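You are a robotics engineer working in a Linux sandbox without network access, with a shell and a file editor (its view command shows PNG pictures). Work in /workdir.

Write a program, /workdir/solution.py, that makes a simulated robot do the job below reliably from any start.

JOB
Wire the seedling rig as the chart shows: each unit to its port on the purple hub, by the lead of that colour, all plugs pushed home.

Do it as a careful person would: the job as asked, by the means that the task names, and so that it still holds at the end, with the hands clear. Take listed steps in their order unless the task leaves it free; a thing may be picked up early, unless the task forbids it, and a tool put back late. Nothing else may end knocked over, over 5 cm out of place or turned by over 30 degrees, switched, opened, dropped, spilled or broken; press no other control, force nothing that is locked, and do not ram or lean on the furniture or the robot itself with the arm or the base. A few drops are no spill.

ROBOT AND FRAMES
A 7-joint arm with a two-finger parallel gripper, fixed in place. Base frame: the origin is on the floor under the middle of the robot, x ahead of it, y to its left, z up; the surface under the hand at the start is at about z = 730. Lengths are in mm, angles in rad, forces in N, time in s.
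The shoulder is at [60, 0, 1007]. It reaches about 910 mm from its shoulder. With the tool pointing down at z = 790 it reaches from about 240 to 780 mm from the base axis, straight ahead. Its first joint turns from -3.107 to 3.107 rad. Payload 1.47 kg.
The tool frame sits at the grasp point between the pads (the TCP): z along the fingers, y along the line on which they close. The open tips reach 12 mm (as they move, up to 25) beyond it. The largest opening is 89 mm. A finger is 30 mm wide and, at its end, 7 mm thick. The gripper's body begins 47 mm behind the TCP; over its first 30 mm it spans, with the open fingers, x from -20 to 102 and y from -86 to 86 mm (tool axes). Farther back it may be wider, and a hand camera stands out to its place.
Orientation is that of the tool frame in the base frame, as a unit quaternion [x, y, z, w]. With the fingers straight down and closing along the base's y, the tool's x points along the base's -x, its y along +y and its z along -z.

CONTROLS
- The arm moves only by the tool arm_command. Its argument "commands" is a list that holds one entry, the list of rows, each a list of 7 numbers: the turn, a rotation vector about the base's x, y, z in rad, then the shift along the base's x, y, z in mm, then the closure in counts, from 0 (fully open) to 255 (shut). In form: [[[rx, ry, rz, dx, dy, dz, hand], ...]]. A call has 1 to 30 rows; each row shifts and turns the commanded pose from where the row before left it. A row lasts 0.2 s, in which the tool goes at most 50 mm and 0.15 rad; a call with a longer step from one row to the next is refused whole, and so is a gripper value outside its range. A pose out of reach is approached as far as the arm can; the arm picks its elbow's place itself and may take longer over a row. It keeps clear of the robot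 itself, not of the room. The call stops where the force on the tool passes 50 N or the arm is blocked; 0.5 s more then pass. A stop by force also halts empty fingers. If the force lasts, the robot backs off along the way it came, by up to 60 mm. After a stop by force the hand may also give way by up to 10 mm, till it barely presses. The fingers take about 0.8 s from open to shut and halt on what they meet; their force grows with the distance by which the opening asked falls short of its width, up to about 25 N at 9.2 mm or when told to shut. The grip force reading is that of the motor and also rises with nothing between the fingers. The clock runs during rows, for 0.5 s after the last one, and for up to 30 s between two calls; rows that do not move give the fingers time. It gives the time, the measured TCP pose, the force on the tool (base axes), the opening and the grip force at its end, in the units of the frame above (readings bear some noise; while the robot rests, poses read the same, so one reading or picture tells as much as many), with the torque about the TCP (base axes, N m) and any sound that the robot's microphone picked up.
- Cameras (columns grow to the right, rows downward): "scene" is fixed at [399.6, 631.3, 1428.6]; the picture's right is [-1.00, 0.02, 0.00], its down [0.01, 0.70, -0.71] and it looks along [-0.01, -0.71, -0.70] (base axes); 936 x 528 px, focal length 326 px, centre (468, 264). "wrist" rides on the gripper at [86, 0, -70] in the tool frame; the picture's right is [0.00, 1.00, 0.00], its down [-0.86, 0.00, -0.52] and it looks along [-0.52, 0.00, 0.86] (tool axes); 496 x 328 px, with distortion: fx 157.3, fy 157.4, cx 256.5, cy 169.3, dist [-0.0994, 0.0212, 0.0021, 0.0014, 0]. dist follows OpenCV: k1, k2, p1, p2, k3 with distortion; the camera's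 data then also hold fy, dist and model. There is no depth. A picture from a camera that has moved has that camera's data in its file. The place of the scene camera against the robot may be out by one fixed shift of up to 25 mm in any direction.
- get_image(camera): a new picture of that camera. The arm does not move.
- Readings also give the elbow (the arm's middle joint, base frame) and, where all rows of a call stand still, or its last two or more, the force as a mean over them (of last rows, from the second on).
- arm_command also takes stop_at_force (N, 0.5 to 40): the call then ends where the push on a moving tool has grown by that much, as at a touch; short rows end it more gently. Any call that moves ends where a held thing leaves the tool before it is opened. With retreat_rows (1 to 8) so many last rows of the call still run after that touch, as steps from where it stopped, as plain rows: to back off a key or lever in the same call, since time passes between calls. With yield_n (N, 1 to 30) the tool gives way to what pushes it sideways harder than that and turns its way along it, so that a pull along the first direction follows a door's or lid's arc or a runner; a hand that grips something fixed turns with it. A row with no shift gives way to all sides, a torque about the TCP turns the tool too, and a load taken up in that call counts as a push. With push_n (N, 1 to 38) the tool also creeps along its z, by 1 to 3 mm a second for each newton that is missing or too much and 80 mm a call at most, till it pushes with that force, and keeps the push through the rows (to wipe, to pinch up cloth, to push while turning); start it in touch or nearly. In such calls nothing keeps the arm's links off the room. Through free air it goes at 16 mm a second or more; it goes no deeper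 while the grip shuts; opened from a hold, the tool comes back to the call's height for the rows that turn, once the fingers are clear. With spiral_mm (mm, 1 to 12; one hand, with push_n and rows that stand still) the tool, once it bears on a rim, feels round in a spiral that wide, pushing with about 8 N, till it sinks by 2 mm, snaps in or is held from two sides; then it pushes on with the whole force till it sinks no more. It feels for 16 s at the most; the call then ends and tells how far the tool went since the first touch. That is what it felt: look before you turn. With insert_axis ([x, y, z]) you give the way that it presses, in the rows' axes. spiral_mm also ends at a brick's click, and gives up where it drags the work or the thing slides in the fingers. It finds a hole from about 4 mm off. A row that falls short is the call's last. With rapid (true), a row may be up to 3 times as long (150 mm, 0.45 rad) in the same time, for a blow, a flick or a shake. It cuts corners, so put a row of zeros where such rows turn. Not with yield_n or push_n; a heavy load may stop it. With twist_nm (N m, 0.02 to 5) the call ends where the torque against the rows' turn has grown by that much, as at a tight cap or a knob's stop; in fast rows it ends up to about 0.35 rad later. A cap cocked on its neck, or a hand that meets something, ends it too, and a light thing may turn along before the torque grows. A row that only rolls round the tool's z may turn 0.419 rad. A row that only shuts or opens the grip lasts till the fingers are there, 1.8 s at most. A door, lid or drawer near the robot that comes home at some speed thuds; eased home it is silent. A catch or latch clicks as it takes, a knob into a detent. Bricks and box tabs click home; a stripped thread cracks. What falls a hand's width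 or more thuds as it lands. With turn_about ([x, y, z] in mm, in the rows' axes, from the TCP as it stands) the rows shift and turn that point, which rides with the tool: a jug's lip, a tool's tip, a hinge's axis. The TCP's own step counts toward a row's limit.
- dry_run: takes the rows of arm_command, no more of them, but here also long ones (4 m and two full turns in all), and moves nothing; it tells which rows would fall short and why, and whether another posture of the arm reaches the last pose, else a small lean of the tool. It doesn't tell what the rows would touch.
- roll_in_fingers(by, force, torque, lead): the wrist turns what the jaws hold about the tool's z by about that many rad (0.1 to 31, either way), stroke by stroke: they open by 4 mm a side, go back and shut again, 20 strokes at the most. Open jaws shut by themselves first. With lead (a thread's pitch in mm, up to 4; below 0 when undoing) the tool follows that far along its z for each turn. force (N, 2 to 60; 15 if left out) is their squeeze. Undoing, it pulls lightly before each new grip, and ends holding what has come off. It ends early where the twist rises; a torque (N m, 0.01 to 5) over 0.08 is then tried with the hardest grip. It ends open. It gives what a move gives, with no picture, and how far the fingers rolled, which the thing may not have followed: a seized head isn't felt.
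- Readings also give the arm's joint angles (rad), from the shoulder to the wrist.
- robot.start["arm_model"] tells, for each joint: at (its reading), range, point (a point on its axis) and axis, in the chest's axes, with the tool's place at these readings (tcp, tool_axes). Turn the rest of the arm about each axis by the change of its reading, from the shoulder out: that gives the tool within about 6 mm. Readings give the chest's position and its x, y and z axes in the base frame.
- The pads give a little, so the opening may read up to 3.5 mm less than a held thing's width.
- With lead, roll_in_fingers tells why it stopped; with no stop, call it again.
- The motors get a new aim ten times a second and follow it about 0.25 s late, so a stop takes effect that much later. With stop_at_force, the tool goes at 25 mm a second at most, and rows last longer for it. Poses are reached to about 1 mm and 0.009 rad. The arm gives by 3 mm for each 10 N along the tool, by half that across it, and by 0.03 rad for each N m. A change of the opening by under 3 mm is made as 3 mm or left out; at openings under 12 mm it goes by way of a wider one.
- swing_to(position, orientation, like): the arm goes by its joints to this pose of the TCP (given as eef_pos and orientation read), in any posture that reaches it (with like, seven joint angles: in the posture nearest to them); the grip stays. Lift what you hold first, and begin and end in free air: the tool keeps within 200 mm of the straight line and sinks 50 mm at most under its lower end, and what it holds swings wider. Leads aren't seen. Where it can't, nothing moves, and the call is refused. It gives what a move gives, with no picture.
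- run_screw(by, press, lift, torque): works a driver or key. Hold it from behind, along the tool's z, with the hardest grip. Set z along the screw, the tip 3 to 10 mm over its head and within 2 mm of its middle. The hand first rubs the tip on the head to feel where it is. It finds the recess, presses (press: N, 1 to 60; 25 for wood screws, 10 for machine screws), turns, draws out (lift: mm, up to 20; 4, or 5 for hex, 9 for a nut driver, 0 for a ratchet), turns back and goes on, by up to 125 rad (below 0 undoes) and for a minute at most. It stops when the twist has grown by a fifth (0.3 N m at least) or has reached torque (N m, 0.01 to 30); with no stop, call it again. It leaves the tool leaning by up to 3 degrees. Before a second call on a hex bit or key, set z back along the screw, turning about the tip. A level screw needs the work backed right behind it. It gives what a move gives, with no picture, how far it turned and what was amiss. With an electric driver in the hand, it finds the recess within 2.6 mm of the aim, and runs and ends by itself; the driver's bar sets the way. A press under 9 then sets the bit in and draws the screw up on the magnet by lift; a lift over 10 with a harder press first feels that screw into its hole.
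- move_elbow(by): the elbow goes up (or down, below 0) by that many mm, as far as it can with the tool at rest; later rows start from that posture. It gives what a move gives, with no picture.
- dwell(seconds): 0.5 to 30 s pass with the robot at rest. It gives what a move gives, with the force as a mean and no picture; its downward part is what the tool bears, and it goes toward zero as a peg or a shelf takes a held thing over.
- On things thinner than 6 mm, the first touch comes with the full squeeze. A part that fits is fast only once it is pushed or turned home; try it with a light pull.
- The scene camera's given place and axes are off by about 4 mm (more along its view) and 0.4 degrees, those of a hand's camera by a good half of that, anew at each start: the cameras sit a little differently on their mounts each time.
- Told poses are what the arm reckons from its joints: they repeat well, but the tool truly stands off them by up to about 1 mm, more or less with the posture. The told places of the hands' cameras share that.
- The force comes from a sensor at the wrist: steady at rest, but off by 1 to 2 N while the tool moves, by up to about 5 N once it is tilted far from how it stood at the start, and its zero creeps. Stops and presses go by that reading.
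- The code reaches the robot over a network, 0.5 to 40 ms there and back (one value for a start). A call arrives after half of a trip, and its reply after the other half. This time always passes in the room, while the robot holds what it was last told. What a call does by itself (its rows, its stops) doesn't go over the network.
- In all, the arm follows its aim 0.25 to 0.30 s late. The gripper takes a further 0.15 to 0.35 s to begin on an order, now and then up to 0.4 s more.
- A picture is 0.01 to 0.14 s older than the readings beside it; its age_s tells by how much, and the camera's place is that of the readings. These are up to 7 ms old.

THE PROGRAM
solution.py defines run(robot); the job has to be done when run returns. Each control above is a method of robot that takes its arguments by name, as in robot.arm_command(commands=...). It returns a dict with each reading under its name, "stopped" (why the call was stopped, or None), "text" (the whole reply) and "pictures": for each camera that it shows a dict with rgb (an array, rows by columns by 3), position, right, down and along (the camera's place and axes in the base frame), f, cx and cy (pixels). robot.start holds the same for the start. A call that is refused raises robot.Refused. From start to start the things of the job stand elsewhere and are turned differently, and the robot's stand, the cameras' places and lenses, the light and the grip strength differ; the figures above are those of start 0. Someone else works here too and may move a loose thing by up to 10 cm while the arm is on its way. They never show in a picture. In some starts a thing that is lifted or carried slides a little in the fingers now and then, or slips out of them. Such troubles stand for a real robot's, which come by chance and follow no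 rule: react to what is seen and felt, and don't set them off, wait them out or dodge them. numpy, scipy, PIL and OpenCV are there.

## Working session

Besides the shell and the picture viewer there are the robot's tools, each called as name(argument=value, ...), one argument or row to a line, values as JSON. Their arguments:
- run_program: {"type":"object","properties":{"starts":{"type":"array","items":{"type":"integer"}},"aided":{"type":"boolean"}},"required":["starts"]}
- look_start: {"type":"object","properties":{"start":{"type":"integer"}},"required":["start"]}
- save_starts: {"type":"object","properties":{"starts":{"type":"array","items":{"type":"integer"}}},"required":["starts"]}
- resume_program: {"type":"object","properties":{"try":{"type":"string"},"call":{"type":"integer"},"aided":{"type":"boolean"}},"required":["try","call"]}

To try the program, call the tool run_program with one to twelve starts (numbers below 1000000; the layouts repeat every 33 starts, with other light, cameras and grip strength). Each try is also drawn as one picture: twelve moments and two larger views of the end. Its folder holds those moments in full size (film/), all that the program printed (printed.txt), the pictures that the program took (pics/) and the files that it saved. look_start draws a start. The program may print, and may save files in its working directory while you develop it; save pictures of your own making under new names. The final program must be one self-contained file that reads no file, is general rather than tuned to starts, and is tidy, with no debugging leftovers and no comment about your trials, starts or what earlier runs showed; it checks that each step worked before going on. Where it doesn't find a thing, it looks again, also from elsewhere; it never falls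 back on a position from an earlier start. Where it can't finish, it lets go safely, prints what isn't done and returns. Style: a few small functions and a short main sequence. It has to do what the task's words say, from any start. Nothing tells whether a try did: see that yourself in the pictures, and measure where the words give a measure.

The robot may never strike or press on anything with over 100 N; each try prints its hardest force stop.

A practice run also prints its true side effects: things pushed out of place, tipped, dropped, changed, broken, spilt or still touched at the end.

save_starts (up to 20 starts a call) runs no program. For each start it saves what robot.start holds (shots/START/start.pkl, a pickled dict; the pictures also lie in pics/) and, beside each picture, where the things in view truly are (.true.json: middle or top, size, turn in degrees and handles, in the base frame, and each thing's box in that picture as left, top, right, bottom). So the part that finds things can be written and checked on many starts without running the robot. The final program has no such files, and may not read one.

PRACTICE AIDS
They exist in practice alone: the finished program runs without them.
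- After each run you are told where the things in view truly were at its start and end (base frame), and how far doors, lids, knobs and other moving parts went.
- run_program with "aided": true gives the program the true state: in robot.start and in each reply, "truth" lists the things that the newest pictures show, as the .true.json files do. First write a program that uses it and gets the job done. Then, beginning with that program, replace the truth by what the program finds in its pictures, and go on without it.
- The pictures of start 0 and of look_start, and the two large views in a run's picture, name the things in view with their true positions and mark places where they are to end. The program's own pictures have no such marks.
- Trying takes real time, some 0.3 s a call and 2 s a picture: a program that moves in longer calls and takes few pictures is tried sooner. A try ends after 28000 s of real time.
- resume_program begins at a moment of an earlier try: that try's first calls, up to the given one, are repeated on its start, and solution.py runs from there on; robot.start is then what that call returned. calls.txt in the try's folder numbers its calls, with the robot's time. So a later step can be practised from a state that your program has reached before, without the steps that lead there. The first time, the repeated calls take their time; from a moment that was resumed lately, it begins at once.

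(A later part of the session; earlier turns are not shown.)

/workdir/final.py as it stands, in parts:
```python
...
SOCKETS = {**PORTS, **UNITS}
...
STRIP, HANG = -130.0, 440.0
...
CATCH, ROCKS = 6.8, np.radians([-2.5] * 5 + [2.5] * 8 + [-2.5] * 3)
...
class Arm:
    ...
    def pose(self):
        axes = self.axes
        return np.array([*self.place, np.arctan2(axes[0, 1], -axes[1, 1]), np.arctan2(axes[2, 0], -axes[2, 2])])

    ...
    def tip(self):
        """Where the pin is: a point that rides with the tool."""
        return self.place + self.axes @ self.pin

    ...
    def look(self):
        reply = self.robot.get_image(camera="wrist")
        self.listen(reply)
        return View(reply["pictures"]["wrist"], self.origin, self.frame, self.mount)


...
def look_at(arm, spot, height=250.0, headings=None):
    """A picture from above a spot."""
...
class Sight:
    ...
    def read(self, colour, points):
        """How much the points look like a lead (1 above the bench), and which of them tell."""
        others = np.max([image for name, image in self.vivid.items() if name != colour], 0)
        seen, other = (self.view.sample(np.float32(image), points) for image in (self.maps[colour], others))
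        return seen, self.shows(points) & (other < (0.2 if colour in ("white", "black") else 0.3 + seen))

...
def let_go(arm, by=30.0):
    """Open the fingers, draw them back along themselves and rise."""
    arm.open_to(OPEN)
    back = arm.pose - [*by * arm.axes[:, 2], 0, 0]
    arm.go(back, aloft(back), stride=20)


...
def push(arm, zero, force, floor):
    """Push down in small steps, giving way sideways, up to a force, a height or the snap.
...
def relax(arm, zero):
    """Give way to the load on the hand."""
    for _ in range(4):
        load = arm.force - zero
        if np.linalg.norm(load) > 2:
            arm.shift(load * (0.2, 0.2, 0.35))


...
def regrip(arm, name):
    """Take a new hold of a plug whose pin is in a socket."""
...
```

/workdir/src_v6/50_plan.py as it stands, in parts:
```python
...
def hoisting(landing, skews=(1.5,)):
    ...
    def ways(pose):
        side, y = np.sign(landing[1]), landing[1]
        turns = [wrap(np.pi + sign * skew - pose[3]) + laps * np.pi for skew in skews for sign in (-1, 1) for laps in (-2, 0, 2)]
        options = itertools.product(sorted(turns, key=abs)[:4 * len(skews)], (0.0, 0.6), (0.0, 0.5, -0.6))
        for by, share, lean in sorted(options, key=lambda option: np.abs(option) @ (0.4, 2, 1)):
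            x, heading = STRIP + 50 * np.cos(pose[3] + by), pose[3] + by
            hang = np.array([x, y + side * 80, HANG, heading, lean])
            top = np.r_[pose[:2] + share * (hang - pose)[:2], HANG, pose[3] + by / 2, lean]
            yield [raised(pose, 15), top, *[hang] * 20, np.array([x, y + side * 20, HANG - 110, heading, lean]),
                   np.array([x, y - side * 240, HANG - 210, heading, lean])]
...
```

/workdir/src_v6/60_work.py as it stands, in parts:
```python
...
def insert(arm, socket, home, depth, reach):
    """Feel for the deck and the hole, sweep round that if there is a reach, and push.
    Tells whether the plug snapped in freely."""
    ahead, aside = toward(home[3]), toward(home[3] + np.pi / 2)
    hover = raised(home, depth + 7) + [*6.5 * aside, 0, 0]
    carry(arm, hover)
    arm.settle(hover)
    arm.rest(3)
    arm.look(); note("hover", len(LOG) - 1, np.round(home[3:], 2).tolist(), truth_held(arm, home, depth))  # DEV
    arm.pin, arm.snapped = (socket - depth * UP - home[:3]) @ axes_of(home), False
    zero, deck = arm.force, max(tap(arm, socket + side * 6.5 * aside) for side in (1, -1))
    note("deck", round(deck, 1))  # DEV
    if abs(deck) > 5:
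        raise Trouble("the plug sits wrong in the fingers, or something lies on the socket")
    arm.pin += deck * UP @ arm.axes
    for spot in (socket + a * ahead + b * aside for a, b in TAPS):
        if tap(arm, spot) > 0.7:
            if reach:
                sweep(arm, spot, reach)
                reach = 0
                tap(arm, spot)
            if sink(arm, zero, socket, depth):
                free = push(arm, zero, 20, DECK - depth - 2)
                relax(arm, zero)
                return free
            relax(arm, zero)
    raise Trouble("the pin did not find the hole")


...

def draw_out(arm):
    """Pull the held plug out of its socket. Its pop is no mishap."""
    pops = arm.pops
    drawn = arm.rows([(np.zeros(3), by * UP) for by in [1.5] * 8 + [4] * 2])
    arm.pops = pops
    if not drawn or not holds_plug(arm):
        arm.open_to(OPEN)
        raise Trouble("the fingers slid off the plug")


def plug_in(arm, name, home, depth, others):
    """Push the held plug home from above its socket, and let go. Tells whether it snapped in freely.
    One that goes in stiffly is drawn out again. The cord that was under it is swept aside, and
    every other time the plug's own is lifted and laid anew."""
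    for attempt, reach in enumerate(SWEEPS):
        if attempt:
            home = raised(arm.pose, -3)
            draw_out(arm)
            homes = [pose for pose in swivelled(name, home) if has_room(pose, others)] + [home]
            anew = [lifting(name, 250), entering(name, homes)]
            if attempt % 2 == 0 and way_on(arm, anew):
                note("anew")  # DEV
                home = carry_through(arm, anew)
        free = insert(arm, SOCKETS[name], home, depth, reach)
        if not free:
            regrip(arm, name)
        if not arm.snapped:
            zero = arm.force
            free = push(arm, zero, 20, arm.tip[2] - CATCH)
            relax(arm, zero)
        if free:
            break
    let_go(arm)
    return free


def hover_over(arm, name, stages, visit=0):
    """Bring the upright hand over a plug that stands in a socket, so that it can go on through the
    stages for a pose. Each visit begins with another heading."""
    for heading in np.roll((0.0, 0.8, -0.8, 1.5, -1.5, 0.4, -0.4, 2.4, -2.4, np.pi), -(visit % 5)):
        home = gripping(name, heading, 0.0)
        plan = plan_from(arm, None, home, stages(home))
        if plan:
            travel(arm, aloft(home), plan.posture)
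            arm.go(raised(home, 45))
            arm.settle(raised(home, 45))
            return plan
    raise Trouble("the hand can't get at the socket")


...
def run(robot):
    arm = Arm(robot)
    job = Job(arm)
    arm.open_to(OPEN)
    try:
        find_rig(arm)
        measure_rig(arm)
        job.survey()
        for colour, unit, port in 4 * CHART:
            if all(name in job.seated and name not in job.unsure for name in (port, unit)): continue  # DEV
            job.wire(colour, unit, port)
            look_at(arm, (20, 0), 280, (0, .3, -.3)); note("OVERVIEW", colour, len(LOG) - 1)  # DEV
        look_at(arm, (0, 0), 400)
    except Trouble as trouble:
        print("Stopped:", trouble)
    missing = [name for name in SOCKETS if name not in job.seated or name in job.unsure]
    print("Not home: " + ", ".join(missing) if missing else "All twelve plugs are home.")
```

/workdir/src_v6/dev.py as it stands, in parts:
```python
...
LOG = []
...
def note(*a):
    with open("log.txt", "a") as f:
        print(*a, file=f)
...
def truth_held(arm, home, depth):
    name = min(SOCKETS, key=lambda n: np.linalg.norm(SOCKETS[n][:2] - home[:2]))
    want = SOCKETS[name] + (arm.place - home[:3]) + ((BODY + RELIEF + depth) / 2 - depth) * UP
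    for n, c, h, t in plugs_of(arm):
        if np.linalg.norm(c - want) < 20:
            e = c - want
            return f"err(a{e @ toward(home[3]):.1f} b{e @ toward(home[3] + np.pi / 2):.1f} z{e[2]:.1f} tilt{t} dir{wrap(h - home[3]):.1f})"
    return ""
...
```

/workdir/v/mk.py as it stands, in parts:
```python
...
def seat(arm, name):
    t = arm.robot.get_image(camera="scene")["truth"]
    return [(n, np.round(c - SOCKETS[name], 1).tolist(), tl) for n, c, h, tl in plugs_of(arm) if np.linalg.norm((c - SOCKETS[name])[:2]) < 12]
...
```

```bash
cd /workdir && cat runs/025_start4/printed.txt; cat v/e2.py; ls -la v/e*.py; cat runs/025_start4/calls.txt | head -5; grep -n "#682\|#683\|#684\|#685\|#686\|#687" runs/024_start4/log.txt | cut -c1-160;  awk '/PLAN black PUMP/{f=1} f' runs/024_start19/log.txt | grep -A8 -B8 -m1 "EVENT" | cut -c1-160
```

```text
AIR [('blue', [1.0, -0.5, 13.0], 1)] [76.3 53.7 71.1] [-0.1 -0.4 13.1]
[('blue', [1.0, -0.5, 13.0], 1)] [76.3 53.7 71. ] [-1.1 -0.2 15.7] None
[('blue', [1.0, -0.5, 12.0], 1)] [76.2 53.7 70.9] [-0.1  0.1 16.9] None
[('blue', [1.0, -0.5, 12.0], 1)] [76.2 53.7 70.9] [ 0.   0.1 16.7] None
[('blue', [0.3, -1.2, 12.0], 1)] [76.1 53.6 70.7] [-1.   0.  18.4] None
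[('blue', [0.3, -1.2, 12.0], 1)] [76.  53.7 70.6] [-1.1 -1.3 20.2] None
[('blue', [0.3, -1.2, 12.0], 1)] [76.  53.6 70.6] [ 0.   0.3 19.9] None
[('blue', [0.3, -1.2, 12.0], 1)] [75.9 53.8 70.7] [ 0.1 -0.7 21. ] None
[('blue', [0.3, -1.2, 12.0], 1)] [76.  53.7 70.5] [-1.5 -0.3 23.1] None
after [('blue', [1.0, -0.5, 12.0], 1)]
False False 0 [('blue', [1.0, -0.5, 11.0], 1)]
def tilt(arm, name):
    arm.look()
    return [(np.round((c - SOCKETS[name]), 1).tolist(), tl, round(float(wrap(h - arm.pose[3])), 1)) for n, c, h, tl in plugs_of(arm) if np.linalg.norm((c - SOCKETS[name])[:2]) < 15]
def experiment(arm):
    name, depth = "SOIL", 14
    home = seating(name, np.pi - 0.3, np.radians(58))
    ahead, aside, rim = toward(home[3]), toward(home[3] + np.pi / 2), home[:3] + depth * UP
    arm.rest(3)
    zero, deck, arm.snapped = arm.force, tap(arm, rim + 6.5 * aside), False
    rim[2] -= deck
    show = lambda tag="": print(tag, f"a{(arm.place-rim)@ahead:.1f} b{(arm.place-rim)@aside:.1f} in{rim[2]-arm.place[2]:.1f} Fa{(arm.force-zero)@ahead:.1f} Fb{(arm.force-zero)@aside:.1f} Fz{(arm.force-zero)[2]:.1f}", "SNAP" * arm.snapped, end=" | ")
    for a, b in TAPS:
        if tap(arm, rim + a * ahead + b * aside) > 0.7:
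            push(arm, zero, 8, rim[2] - depth - 2)
            break
    show("8N"); print(tilt(arm, name))
    for k in range(8):
        load = arm.force - zero
        arm.shift(-0.9 * ahead + np.clip(0.2 * load @ aside, -.8, .8) * aside + np.clip(0.3 * (load[2] - 7), -1.3, 0.5) * UP); show()
        if k % 2: print(tilt(arm, name))
    for k in range(14):
        load = arm.force - zero
        arm.shift(np.clip(0.2 * load @ aside, -.8, .8) * aside - UP); show()
        if arm.snapped or load[2] > 19: break
    print(tilt(arm, name))
-rw-r--r-- 1 agent agent  627 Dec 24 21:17 v/e1.py
-rw-r--r-- 1 agent agent 1397 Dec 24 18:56 v/e2.py
-rw-r--r-- 1 agent agent 1174 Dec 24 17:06 v/exp_head.py
1 1.6 s arm_command
2 6.0 s swing_to
3 6.0 s get_image
4 7.9 s swing_to
5 7.9 s get_image
1116:  #682 arm_c 1  t 875.4 real 1592 [381.2, 436.7, 801.2] F [0.2, -0.3, 13.1] w 12.0 q [1.21, 0.41, -0.13, 2.13, -1.14, 0.62, -1.02] snap 
1117:EVENT #682 snap 
1120:  #683 arm_c 1  t 876.2 real 1594 [381.2, 436.6, 801.3] F [1.8, 2.8, 6.6] w 12.0 q [1.2, 0.41, -0.12, 2.13, -1.13, 0.61, -1.02]  
1121:  #684 arm_c 1  t 877.0 real 1596 [381.3, 436.5, 801.3] F [3.0, 4.5, 2.8] w 12.0 q [1.2, 0.41, -0.12, 2.13, -1.13, 0.61, -1.03]  
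1122:  #685 arm_c 1  t 877.7 real 1598 [381.2, 436.5, 801.4] F [2.3, 3.5, 2.0] w 12.0 q [1.2, 0.41, -0.12, 2.13, -1.12, 0.62, -1.03]  
1123:  #686 arm_c 1  t 878.5 real 1600 [381.3, 436.6, 801.5] F [2.0, 2.7, 1.0] w 12.0 q [1.2, 0.41, -0.12, 2.12, -1.12, 0.62, -1.04]  
1124:  #687 arm_c 1  t 879.6 real 1604 [381.2, 435.7, 801.6] F [0.58, 0.91, 1.34] w 23.6 q [1.2, 0.41, -0.12, 2.12, -1.11, 0.62, -1.05]  
push [71.37, -95.86, 74.55, 2.6, -0.68] [-1.1, -0.5, 11.5] left 7.5
  #787 arm_c 1  t 1021.1 real 1779 [519.8, 362.5, 804.1] F [-0.7, -0.3, 10.9] w 11.6 q [0.29, 0.48, 0.4, 2.08, -1.74, 0.4, -1.19]  
push [71.37, -96.0, 74.15, 2.6, -0.69] [0.1, 0.1, 11.7] left 7.1
  #788 arm_c 1  t 1021.8 real 1781 [519.9, 362.6, 803.9] F [-1.5, -0.8, 12.9] w 11.6 q [0.29, 0.48, 0.4, 2.08, -1.74, 0.4, -1.18]  
push [71.51, -96.0, 73.95, 2.6, -0.69] [-0.8, 0.3, 13.7] left 6.9
  #789 arm_c 1  t 1022.5 real 1784 [520.3, 362.6, 803.6] F [-1.6, -1.0, 14.1] w 11.6 q [0.29, 0.48, 0.4, 2.08, -1.75, 0.4, -1.18]  
push [71.79, -96.28, 73.65, 2.6, -0.69] [-1.0, 0.2, 14.9] left 6.7
  #790 arm_c 1  t 1023.3 real 1786 [520.3, 362.6, 800.9] F [0.0, -0.2, 12.6] w 11.6 q [0.29, 0.49, 0.4, 2.08, -1.74, 0.4, -1.18] snap 
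EVENT #790 snap 
push [71.79, -96.28, 70.95, 2.6, -0.68] [0.7, -0.3, 13.4] left 3.9
snap 2.8 13.4
  #791 arm_c 1  t 1024.0 real 1788 [520.3, 362.6, 801.0] F [2.9, 2.1, 5.3] w 11.6 q [0.29, 0.49, 0.4, 2.08, -1.73, 0.4, -1.19]  
  #792 arm_c 1  t 1024.7 real 1791 [520.4, 362.5, 801.1] F [2.7, 3.0, 2.6] w 11.6 q [0.29, 0.49, 0.4, 2.08, -1.72, 0.4, -1.2]  
  #793 arm_c 1  t 1025.5 real 1793 [520.5, 362.5, 801.2] F [2.6, 2.4, 1.6] w 11.6 q [0.29, 0.49, 0.4, 2.08, -1.71, 0.4, -1.21]  
  #794 arm_c 1  t 1026.2 real 1795 [520.6, 362.6, 801.3] F [0.8, 1.3, 1.8] w 11.6 q [0.29, 0.49, 0.4, 2.08, -1.7, 0.4, -1.22]  
  #795 arm_c 1  t 1027.3 real 1799 [520.2, 362.1, 801.2] F [-0.12, 1.02, 2.29] w 23.7 q [0.29, 0.49, 0.4, 2.08, -1.7, 0.4, -1.21]  
  #796 arm_c 6  t 1029.0 real 1802 [501.9, 357.8, 893.0] F [-0.7, -0.4, -0.6] w 23.7 q [0.23, 0.21, 0.48, 2.2, -1.28, 0.38, -1.58]  
```

```bash
cd /workdir && cat v/e1.py; cat > v/e3.py <<'E'
def experiment(arm):
    name = "AIR"
    zero = np.array([0.2, -0.2, -0.1]) @ arm.frame
    relax(arm, zero)
    print(seat(arm, name), np.round(arm.place, 1))
    regrip(arm, name)
    print("regrip", seat(arm, name), np.round(arm.place, 1), np.round(arm.force, 1))
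    arm.snapped = False
    zero = arm.force
    for f in (8, 12, 16, 20, 24):
        push(arm, zero, f, arm.tip[2] - 4)
        print(f, seat(arm, name), np.round(arm.place, 1), np.round(arm.force - zero, 1))
    relax(arm, zero)
    let_go(arm)
    print("after", seat(arm, name))
E
python v/mk.py 024_start4 255 v/e3.py
```

```text
def experiment(arm):
    name = min(SOCKETS, key=lambda n: np.linalg.norm(SOCKETS[n][:2] - (arm.place + TIP * arm.axes[:, 2])[:2]))
    print(name, seat(arm, name), np.round(arm.place, 1), np.round(arm.force, 1))
    arm.aim = arm.place, arm.axes
    for i in range(8):
        load = arm.force
        if load[2] > 24: break
        arm.shift(giving(arm, load) - 0.8 * UP)
        print(seat(arm, name), np.round(arm.place, 1), np.round(arm.force, 1), arm.state.get("heard"))
    relax(arm, np.zeros(3)); let_go(arm)
    print("after", seat(arm, name))
    print(press_home(arm, name), arm.snapped, arm.pops, seat(arm, name))
```

resume_program(
  try="024_start4",
  call=682,
  aided=true,
)

```text
start 4: the program ran to its end; ended at 901 s after 37 calls; force stops 0; side effects: none; picture: runs/026_start4/film.png
truly, at the start (base frame, mm): red lead middle [202.0, 539.0, 732.0]; red plug middle [96.0, 481.0, 736.0], turned 120.0 degrees; red plug middle [114.0, 449.0, 736.0], turned 120.0 degrees; yellow lead middle [583.0, 65.0, 732.0]; yellow plug middle [460.0, 61.0, 736.0], turned 101.0 degrees; yellow plug middle [467.0, 24.0, 736.0], turned 101.0 degrees; blue lead middle [740.0, -9.0, 732.0]; blue plug middle [619.0, -37.0, 736.0], turned 112.0 degrees; blue plug middle [633.0, -72.0, 736.0], turned 112.0 degrees; green lead middle [198.0, 654.0, 732.0]; green plug middle [103.0, 576.0, 736.0], turned 139.0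 degrees; green plug middle [132.0, 551.0, 736.0], turned 139.0 degrees; black lead middle [148.0, 719.0, 732.0]; black plug middle [51.0, 647.0, 736.0], turned 136.0 degrees; black plug middle [78.0, 620.0, 736.0], turned 136.0 degrees; white lead middle [717.0, 218.0, 732.0]
truly, at the end (base frame, mm): red lead middle [377.0, 460.0, 815.0]; red plug middle [303.0, 537.0, 781.0], turned -22.0 degrees; red plug middle [351.0, 360.0, 782.0], turned 101.0 degrees; yellow lead middle [328.0, 433.0, 792.0]; yellow plug middle [289.0, 423.0, 781.0], turned 106.0 degrees; yellow plug middle [354.0, 486.0, 782.0], turned -153.0 degrees; blue lead middle [386.0, 423.0, 793.0]; blue plug middle [382.0, 330.0, 782.0], turned 172.0 degrees; blue plug middle [405.0, 435.0, 781.0], turned -53.0 degrees; green lead middle [359.0, 344.0, 801.0]; green plug middle [456.0, 384.0, 781.0], turned 138.0 degrees; green plug middle [319.0, 392.0, 781.0], turned 118.0 degrees; black lead middle [148.0, 719.0, 732.0]; black plug middle [51.0, 647.0, 736.0], turned 136.0 degrees; black plug middle [78.0, 620.0, 736.0], turned 136.0 degrees; white lead middle [463.0, 309.0, 809.0]
[('blue', [0.3, -1.2, 13.0], 1)] [76.3 53.5 71.4]
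regrip [('blue', [0.3, -1.2, 13.0], 2)] [83.4 45.2 76.4] [0.4 1.1 0.1]
8 [('blue', [0.3, -1.2, 12.0], 1)] [83.6 45.5 75.9] [-1.4 -0.2  8. ]
12 [('blue', [1.0, -0.5, 11.0], 1)] [83.2 45.7 74.6] [-1.6  0.1 14.3]
16 [('blue', [1.0, -0.5, 11.0], 1)] [83.1 45.7 74.5] [-2.1 -0.1 18.4]
20 [('blue', [1.0, -0.5, 11.0], 1)] [83.2 46.  74.3] [-2.1 -1.1 22.8]
24 [('blue', [1.0, -0.5, 11.0], 1)] [83.2 46.  74.2] [-0.9 -0.6 24. ]
after [('blue', [1.0, -0.5, 11.0], 1)]
```

```bash
cd /workdir && python - <<'P'
import re
p='src/60_work.py'; s=open(p).read()
old=s[s.index("        free = insert(arm, SOCKETS[name], home, depth, reach)\n"):s.index("def hover_over")]
new='''        free = insert(arm, SOCKETS[name], home, depth, reach)
        regrip(arm, name)
        if not arm.snapped:
            free = lean_on(arm, 20)
        if free:
            note("firm")  # DEV
            lean_on(arm, 15)
            break
    let_go(arm)
    return free


'''
s=s.replace(old,new)
s=s.replace('''def draw_out(arm):''','''def lean_on(arm, force):
    """Push on a plug whose pin is in a socket. Tells whether it snapped in freely."""
    zero, arm.snapped = arm.force, False
    free = push(arm, zero, force, arm.tip[2] - CATCH)
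    relax(arm, zero)
    return free


def draw_out(arm):''')
s=s.replace('''    arm.look(); note("hover", len(LOG) - 1, np.round(home[3:], 2).tolist(), truth_held(arm, home, depth))  # DEV
''','''    note("hover", len(LOG) - 1, np.round(home[3:], 2).tolist())  # DEV
''')
s=s.replace('''            look_at(arm, (20, 0), 280, (0, .3, -.3)); note("OVERVIEW", colour, len(LOG) - 1)  # DEV
''','')
s=s.replace('''            if all(name in job.seated and name not in job.unsure for name in (port, unit)): continue  # DEV
''','')
open(p,'w').write(s)
p='src/50_plan.py'; s=open(p).read()
s=s.replace("x, heading = STRIP + 50 * np.cos(pose[3] + by), pose[3] + by","x, heading = STRIP - 8 + 50 * np.cos(pose[3] + by), pose[3] + by")
open(p,'w').write(s)
P
./b.sh; grep -n "not where it was sent\|can't bring" runs/024_start*/log.txt
```

```text
1295 final.py
runs/024_start18/log.txt:1218:TROUBLE white the arm can't bring the plug there
runs/024_start23/log.txt:1327:TROUBLE blue the arm can't bring the plug there
runs/024_start6/log.txt:940:TROUBLE blue the hand is not where it was sent
```

```bash
cd /workdir && sed -n 915,965p runs/024_start6/log.txt | cut -c1-190; echo ......; sed -n 1200,1226p runs/024_start18/log.txt | cut -c1-190; echo .....; sed -n 1308,1335p runs/024_start23/log.txt | cut -c1-190
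```

```text
push [-11.12, -19.92, 76.01, 2.84, -0.56] [-1.1, 0.5, 8.7] left 6.8
  #577 arm_c 1  t 756.8 real 1194 [407.4, 428.8, 806.0] F [-2.0, -1.0, 9.9] w 12.1 q [0.49, 0.39, 0.38, 2.19, -1.48, 0.31, -1.44]  
push [-11.12, -19.77, 76.01, 2.84, -0.57] [-1.7, -0.5, 10.5] left 6.8
  #578 arm_c 1  t 757.5 real 1196 [407.3, 428.7, 805.9] F [-1.3, -0.2, 10.6] w 12.1 q [0.5, 0.39, 0.37, 2.19, -1.49, 0.31, -1.43]  
push [-11.26, -19.77, 75.91, 2.84, -0.57] [-0.6, -0.5, 11.2] left 6.8
  #579 arm_c 1  t 758.3 real 1198 [407.3, 428.7, 805.9] F [-2.5, -0.4, 12.6] w 12.1 q [0.5, 0.39, 0.37, 2.19, -1.49, 0.3, -1.43]  
push [-11.26, -19.77, 75.91, 2.85, -0.57] [-1.6, 0.2, 13.2] left 6.8
  #580 arm_c 1  t 759.0 real 1200 [407.0, 428.8, 805.4] F [-2.1, -1.7, 15.1] w 12.1 q [0.5, 0.39, 0.37, 2.19, -1.5, 0.31, -1.42]  
push [-11.4, -19.49, 75.41, 2.84, -0.57] [-2.2, -1.0, 15.7] left 6.4
  #581 arm_c 1  t 759.8 real 1202 [406.9, 428.7, 805.3] F [-2.3, -0.1, 15.4] w 12.1 q [0.5, 0.39, 0.37, 2.19, -1.51, 0.3, -1.41]  
push [-11.54, -19.49, 75.31, 2.84, -0.57] [-1.3, 0.3, 16.0] left 6.3
  #582 arm_c 1  t 760.5 real 1204 [406.8, 428.7, 805.2] F [-2.1, -1.1, 16.9] w 12.1 q [0.5, 0.39, 0.37, 2.19, -1.51, 0.31, -1.41]  
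push [-11.61, -19.42, 75.21, 2.85, -0.58] [-1.8, -0.5, 17.5] left 6.2
  #583 arm_c 1  t 761.3 real 1206 [406.7, 428.6, 805.1] F [-1.4, -0.1, 17.6] w 12.1 q [0.5, 0.39, 0.37, 2.19, -1.52, 0.3, -1.4]  
push [-11.75, -19.42, 75.11, 2.85, -0.58] [-0.6, -0.3, 18.2] left 6.2
  #584 arm_c 1  t 762.0 real 1208 [406.8, 428.6, 805.0] F [-2.6, -0.3, 19.6] w 12.1 q [0.5, 0.39, 0.37, 2.19, -1.52, 0.3, -1.4]  
push [-11.68, -19.49, 75.01, 2.85, -0.58] [-1.6, 0.4, 20.2] left 6.1
  #585 arm_c 1  t 762.8 real 1210 [406.9, 428.6, 805.1] F [1.3, 3.7, 8.2] w 12.1 q [0.5, 0.39, 0.37, 2.19, -1.51, 0.3, -1.41]  
  #586 arm_c 1  t 763.5 real 1212 [407.0, 428.6, 805.4] F [3.0, 6.7, 1.3] w 12.1 q [0.5, 0.39, 0.37, 2.19, -1.5, 0.3, -1.42]  
  #587 arm_c 1  t 764.2 real 1214 [407.0, 428.7, 805.4] F [0.5, 3.1, 3.4] w 12.1 q [0.5, 0.39, 0.37, 2.19, -1.48, 0.3, -1.44]  
  #588 arm_c 1  t 765.0 real 1216 [407.1, 428.7, 805.4] F [1.1, 3.9, 1.6] w 12.1 q [0.49, 0.39, 0.37, 2.19, -1.48, 0.3, -1.44]  
  #589 arm_c 10  t 767.5 real 1224 [405.1, 427.1, 811.5] F [3.5, 9.5, -20.1] w 12.1 q [0.47, 0.37, 0.4, 2.2, -1.37, 0.31, -1.54]  
  #590 arm_c 1  t 768.3 real 1227 [405.0, 426.3, 812.4] F [1.3, 12.4, -20.4] w 12.1 q [0.47, 0.37, 0.39, 2.21, -1.41, 0.29, -1.52]  
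  #591 arm_c 13  t 771.4 real 1234 [323.7, 344.0, 820.4] F [0.1, -0.5, 0.2] w 11.7 q [0.27, 0.15, 0.65, 2.37, -0.15, 0.66, -2.62]  
  #592 arm_c 11 {'stop_at_force': 3} t 773.7 real 1239 [322.6, 343.7, 785.6] F [-0.6, 0.0, -0.2] w 11.7 q [0.3, 0.25, 0.6, 2.38, -0.26, 0.57, -2.53]  stopped in row 9: the force on the tool 
TROUBLE blue the hand is not where it was sent
  #593 arm_c 1  t 774.9 real 1241 [322.9, 344.2, 786.1] F [-0.25, -0.18, -0.1] w 23.8 q [0.3, 0.25, 0.6, 2.38, -0.26, 0.57, -2.53]  
  #594 arm_c 6  t 776.6 real 1243 [323.1, 344.7, 889.7] F [0.1, 0.1, 0.0] w 23.8 q [0.24, -0.02, 0.68, 2.3, 0.02, 0.86, -2.74]  
  #595 swing   t 780.6 real 1246 [305.1, 274.9, 893.4] F [-0.5, -0.4, -0.4] w 23.8 q [0.74, -0.36, 0.07, 2.68, 0.19, 0.65, -0.62]  
  #596 pic wrist 47 
search blue 47 [-130.0, -22.0] ['(-157.9,-20.0,6 h0.16 s0.96)', '(-124.3,183.2,6 h1.90 s0.95)'] T(-125,186,6 t90) T(-156,-20,6 t90)
PLAN blue D (-124.3,183.2,6 h1.90 s0.95) lean 52 mess 0.02 land 238.0
  #597 swing   t 783.9 real 1250 [199.4, 484.4, 891.4] F [0.0, -0.7, -0.4] w 23.8 q [1.18, 0.35, -0.27, 1.99, 1.03, 1.3, -2.33]  
  #598 arm_c 3  t 785.9 real 1252 [199.8, 484.5, 808.4] F [0.1, -0.2, -0.8] w 23.8 q [1.15, 0.53, -0.21, 1.99, 1.11, 1.22, -2.48]  
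  #599 pic wrist 48 
close (-123.6,184.7,6 h1.92 s0.98) true(-125.0,186.5,6.0 h1.92 tilt90)
  #600 arm_c 1  t 787.1 real 1253 [199.8, 484.5, 808.4] F [0.13, -0.45, -0.61] w 16.8 q [1.15, 0.53, -0.21, 1.99, 1.11, 1.22, -2.48]  
  #601 arm_c 2  t 788.0 real 1254 [198.8, 486.3, 773.7] F [0.3, -0.7, -0.3] w 16.8 q [1.16, 0.62, -0.22, 1.95, 1.14, 1.21, -2.54]  
  #602 arm_c 1  t 788.8 real 1254 [198.4, 486.3, 773.2] F [0.5, -0.7, -0.6] w 16.8 q [1.16, 0.62, -0.22, 1.95, 1.14, 1.21, -2.54]  
  #603 arm_c 1  t 789.5 real 1255 [199.1, 487.3, 772.5] F [0.2, -0.8, -0.7] w 16.8 q [1.16, 0.62, -0.22, 1.95, 1.15, 1.2, -2.54]  
  #604 arm_c 1  t 790.3 real 1255 [199.4, 485.9, 773.2] F [0.0, -0.4, -0.8] w 16.8 q [1.16, 0.62, -0.22, 1.95, 1.14, 1.21, -2.54]  
  #605 arm_c 13 {'stop_at_force': 3} t 793.4 real 1258 [199.4, 486.1, 757.7] F [0.4, -0.8, -0.2] w 16.8 q [1.15, 0.66, -0.21, 1.93, 1.15, 1.2, -2.57]  stopped in row 13: the force on the too
touch [0.07, -0.63, -0.37]
  #606 arm_c 1  t 794.1 real 1258 [198.5, 486.6, 758.6] F [0.3, -0.9, -0.5] w 16.8 q [1.15, 0.66, -0.21, 1.94, 1.15, 1.19, -2.56]  
  #607 arm_c 1  t 795.5 real 1260 [198.8, 486.9, 759.5] F [0.29, -0.72, -0.6] w 12.1 q [1.15, 0.65, -0.21, 1.94, 1.15, 1.19, -2.57]  
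hang [-164.84, 318.0, 440.0, 2.34, 0.0]
  #608 arm_c 30  t 802.1 real 1273 [59.0, 558.5, 1169.5] F [-0.27, -0.06, -0.25] w 12.1 q [1.64, 0.44, -0.12, 0.86, 0.05, 1.84, -1.58]  
  #609 arm_c 30  t 808.6 real 1286 [269.6, 348.3, 968.7] F [-0.3, -0.2, -0.4] w 12.1 q [1.43, -0.23, -0.38, 2.26, -0.09, 1.09, -2.02]  
  #610 arm_c 1  t 809.4 real 1288 [285.3, 332.8, 960.1] F [-0.1, -0.4, -0.2] w 12.1 q [1.41, -0.24, -0.41, 2.29, -0.11, 1.06, -2.07]  
  #611 arm_c 11  t 812.2 real 1294 [405.8, 416.4, 856.2] F [-0.4, -0.5, -0.2] w 12.1 q [1.12, 0.22, -0.3, 2.28, -1.41, 0.15, -1.42]  
  #612 arm_c 2  t 813.1 real 1297 [400.0, 419.6, 821.6] F [-0.5, -0.4, -0.6] w 12.1 q [1.2, 0.32, -0.37, 2.23, -1.64, 0.12, -1.15]  
......
OVERVIEW green 40
  #724 swing   t 906.5 real 1705 [274.3, -331.8, 893.9] F [0.2, -0.3, 1.1] w 23.5 q [-1.18, -0.26, 0.15, 2.58, 0.22, 0.66, -0.7]  
  #725 pic wrist 41 
search white 41 [-117.0, -300.0] ['(-118.1,-301.8,6 h2.70 s0.95)', '(-133.2,-333.2,6 h2.66 s0.92)'] 
PLAN white P1 (-118.1,-301.8,6 h2.70 s0.95) lean 58 mess 0.0 land 194.0
  #726 swing   t 909.9 real 1710 [462.9, -274.0, 1189.4] F [-0.2, -0.4, 1.1] w 23.5 q [-0.79, -0.11, 0.05, 1.61, 0.3, 1.43, 0.8]  
  #727 swing   t 912.3 real 1712 [352.3, -374.3, 890.1] F [0.4, -0.6, 0.4] w 23.5 q [-0.3, 1.25, -1.09, 0.89, 0.35, 2.21, 2.32]  
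  #728 arm_c 3  t 913.5 real 1713 [352.2, -374.1, 807.1] F [0.9, -0.5, 0.6] w 23.5 q [-0.31, 1.36, -1.03, 0.93, 0.41, 2.09, 2.39]  
  #729 pic wrist 42 
close (-121.5,-300.7,6 h2.70 s0.63) 
  #730 arm_c 1  t 914.6 real 1715 [352.1, -374.0, 806.9] F [0.7, -0.72, 0.59] w 16.7 q [-0.31, 1.36, -1.03, 0.93, 0.41, 2.09, 2.39]  
  #731 arm_c 2  t 915.5 real 1716 [349.4, -373.0, 772.0] F [0.6, -0.5, 1.0] w 16.7 q [-0.3, 1.4, -1.0, 0.95, 0.44, 2.03, 2.41]  
  #732 arm_c 13 {'stop_at_force': 3} t 918.6 real 1718 [349.1, -372.7, 755.9] F [0.2, -0.6, 1.2] w 16.7 q [-0.32, 1.42, -0.99, 0.94, 0.45, 2.01, 2.43]  stopped in row 13: the force on the to
touch [-0.05, 0.36, -1.02]
  #733 arm_c 1  t 919.4 real 1719 [349.3, -372.8, 756.7] F [0.7, -0.2, 0.6] w 16.7 q [-0.31, 1.42, -0.99, 0.94, 0.45, 2.01, 2.42]  
  #734 arm_c 1  t 920.5 real 1720 [348.8, -373.5, 757.0] F [0.28, -0.35, 0.8] w 11.9 q [-0.32, 1.42, -0.99, 0.94, 0.45, 2.01, 2.42]  
  #735 arm_c 20  t 926.7 real 1733 [322.0, -131.0, 819.1] F [0.2, -0.4, 0.9] w 11.9 q [1.49, 0.9, -1.86, 2.76, 1.04, 1.06, 2.36]  
  #736 arm_c 11 {'stop_at_force': 3} t 929.5 real 1739 [321.4, -131.8, 773.1] F [0.3, -0.4, 0.7] w 11.9 q [1.37, 0.82, -1.64, 2.77, 1.19, 0.91, 2.29]  stopped in row 11: the force on the too
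TROUBLE white the arm can't bring the plug there
  #737 arm_c 1  t 930.9 real 1741 [321.4, -131.8, 773.1] F [0.35, -0.42, 0.78] w 24.1 q [1.37, 0.82, -1.64, 2.77, 1.19, 0.91, 2.29]  
  #738 arm_c 7  t 932.8 real 1742 [320.8, -132.2, 889.3] F [0.1, -0.4, 0.7] w 24.1 q [1.56, 1.0, -2.12, 2.69, 0.85, 1.28, 2.4]  
  #739 arm_c 2  t 933.9 real 1743 [321.0, -132.7, 949.4] F [0.1, -0.2, 1.0] w 24.1 q [1.56, 1.03, -2.27, 2.58, 0.73, 1.44, 2.43]  
  #740 swing   t 937.5 real 1746 [672.4, -32.3, 1445.7] F [-1.7, -0.5, 1.4] w 24.1 q [-0.1, -0.1, 0.0, 1.6, -0.89, 0.16, 2.03]  
  #741 swing   t 940.1 real 1748 [252.1, -130.5, 954.0] F [0.3, -0.1, 0.9] w 24.1 q [-1.74, -0.59, 0.63, 2.52, -2.56, -1.11, 1.69]  
  #742 arm_c 2  t 941.1 real 1749 [252.5, -130.6, 894.6] F [0.0, -0.2, 0.7] w 24.1 q [-1.73, -0.49, 0.69, 2.64, -2.51, -0.9, 1.65]  
  #743 pic wrist 43 
search white 43 [-130.0, -66.0] ['(-123.5,-74.1,6 h2.25 s0.93)'] 
.....
  #862 swing   t 1326.7 real 2306 [397.7, -448.7, 894.5] F [-0.2, 0.0, -0.5] w 23.5 q [-1.0, 0.26, 0.06, 1.98, 0.11, 0.72, -0.53]  
  #863 pic wrist 70 
search blue 70 [4.0, -419.0] ['(8.9,-455.7,6 h-2.98 s0.98)', '(7.6,-434.8,6 h-2.83 s0.98)'] T(4,-435,6 t90) T(6,-456,6 t90)
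PLAN blue D (7.6,-434.8,6 h-2.83 s0.98) lean 30 mess 0.3 land -282.0
  #864 swing   t 1332.0 real 2310 [473.4, -496.6, 894.5] F [-0.2, -0.3, 0.0] w 23.5 q [-0.4, 1.13, -0.83, 0.76, 0.24, 1.62, 1.89]  
  #865 arm_c 3  t 1333.1 real 2310 [472.7, -495.7, 810.1] F [-0.3, 0.4, -0.2] w 23.5 q [-0.36, 1.19, -0.8, 0.91, 0.26, 1.45, 1.93]  
  #866 pic wrist 71 
close (7.6,-435.2,6 h-2.81 s0.99) true(3.8,-435.4,6.0 h-2.83 tilt90)
  #867 arm_c 1  t 1334.4 real 2312 [472.3, -496.0, 809.8] F [-0.33, 0.31, -0.58] w 16.8 q [-0.36, 1.19, -0.8, 0.91, 0.26, 1.45, 1.93]  
  #868 arm_c 2  t 1335.4 real 2312 [472.0, -496.5, 774.5] F [-0.1, 0.2, -0.2] w 16.5 q [-0.36, 1.24, -0.79, 0.94, 0.27, 1.38, 1.94]  
  #869 arm_c 1  t 1336.1 real 2313 [473.1, -496.0, 775.5] F [0.1, 0.0, -0.4] w 16.5 q [-0.36, 1.23, -0.79, 0.94, 0.27, 1.38, 1.94]  
  #870 arm_c 1  t 1336.9 real 2313 [472.2, -496.6, 774.1] F [0.2, 0.0, -0.2] w 16.8 q [-0.36, 1.24, -0.79, 0.94, 0.27, 1.38, 1.94]  
  #871 arm_c 1  t 1337.8 real 2314 [473.5, -495.9, 774.8] F [-0.3, -0.1, -0.9] w 16.5 q [-0.36, 1.23, -0.79, 0.95, 0.27, 1.37, 1.94]  
  #872 arm_c 13 {'stop_at_force': 3} t 1341.1 real 2316 [472.7, -496.6, 758.6] F [-0.2, -0.3, 0.4] w 16.8 q [-0.36, 1.26, -0.78, 0.94, 0.28, 1.35, 1.94]  stopped in row 13: the force on the 
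touch [0.1, -0.22, -1.26]
  #873 arm_c 1  t 1341.9 real 2317 [472.9, -496.6, 759.7] F [0.0, -0.5, -0.3] w 16.5 q [-0.36, 1.25, -0.78, 0.94, 0.28, 1.35, 1.94]  
  #874 arm_c 1  t 1343.0 real 2318 [472.9, -496.6, 759.7] F [-0.08, -0.41, -0.3] w 12.0 q [-0.36, 1.25, -0.78, 0.94, 0.28, 1.35, 1.94]  
  #875 arm_c 28  t 1351.6 real 2335 [353.6, -86.0, 820.9] F [0.3, 0.2, -0.3] w 12.0 q [1.01, 0.18, -1.14, 2.42, -0.09, 1.11, 2.7]  
  #876 arm_c 10 {'stop_at_force': 3} t 1354.1 real 2342 [353.2, -84.9, 771.9] F [-0.2, -0.1, -0.5] w 12.0 q [0.89, 0.37, -1.0, 2.44, 0.09, 0.96, 2.58]  
TROUBLE blue the arm can't bring the plug there
  #877 arm_c 1  t 1355.3 real 2346 [353.3, -84.9, 771.9] F [-0.15, 0.04, -0.64] w 23.5 q [0.89, 0.37, -1.0, 2.44, 0.09, 0.96, 2.58]  
  #878 arm_c 7  t 1357.3 real 2348 [357.2, -82.9, 894.7] F [-0.3, 0.3, -0.5] w 23.5 q [1.08, -0.17, -1.16, 2.32, -0.34, 1.4, 2.92]  
  #879 swing   t 1361.0 real 2351 [253.2, -87.1, 894.5] F [0.3, 0.3, -0.7] w 23.5 q [-1.1, -0.48, 0.35, 2.68, -2.72, -0.81, 2.08]  
  #880 pic wrist 72 
search blue 72 [-130.0, -22.0] ['(-114.0,-22.0,6 h2.94 s0.97)'] T(-116,-23,9 t72) T(-8,-338,6 t90)
PLAN blue D (-114.0,-22.0,6 h2.94 s0.97) lean 38 mess 0.0 land -282.0
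  #881 swing   t 1365.9 real 2355 [352.6, -89.4, 893.9] F [0.1, 0.3, -0.7] w 23.5 q [0.86, 0.27, -1.18, 2.15, 0.13, 1.56, 2.9]  
  #882 arm_c 3  t 1367.1 real 2356 [352.5, -90.2, 809.7] F [0.1, -0.3, -0.9] w 23.5 q [0.71, 0.5, -1.02, 2.21, 0.3, 1.37, 2.78]  
```

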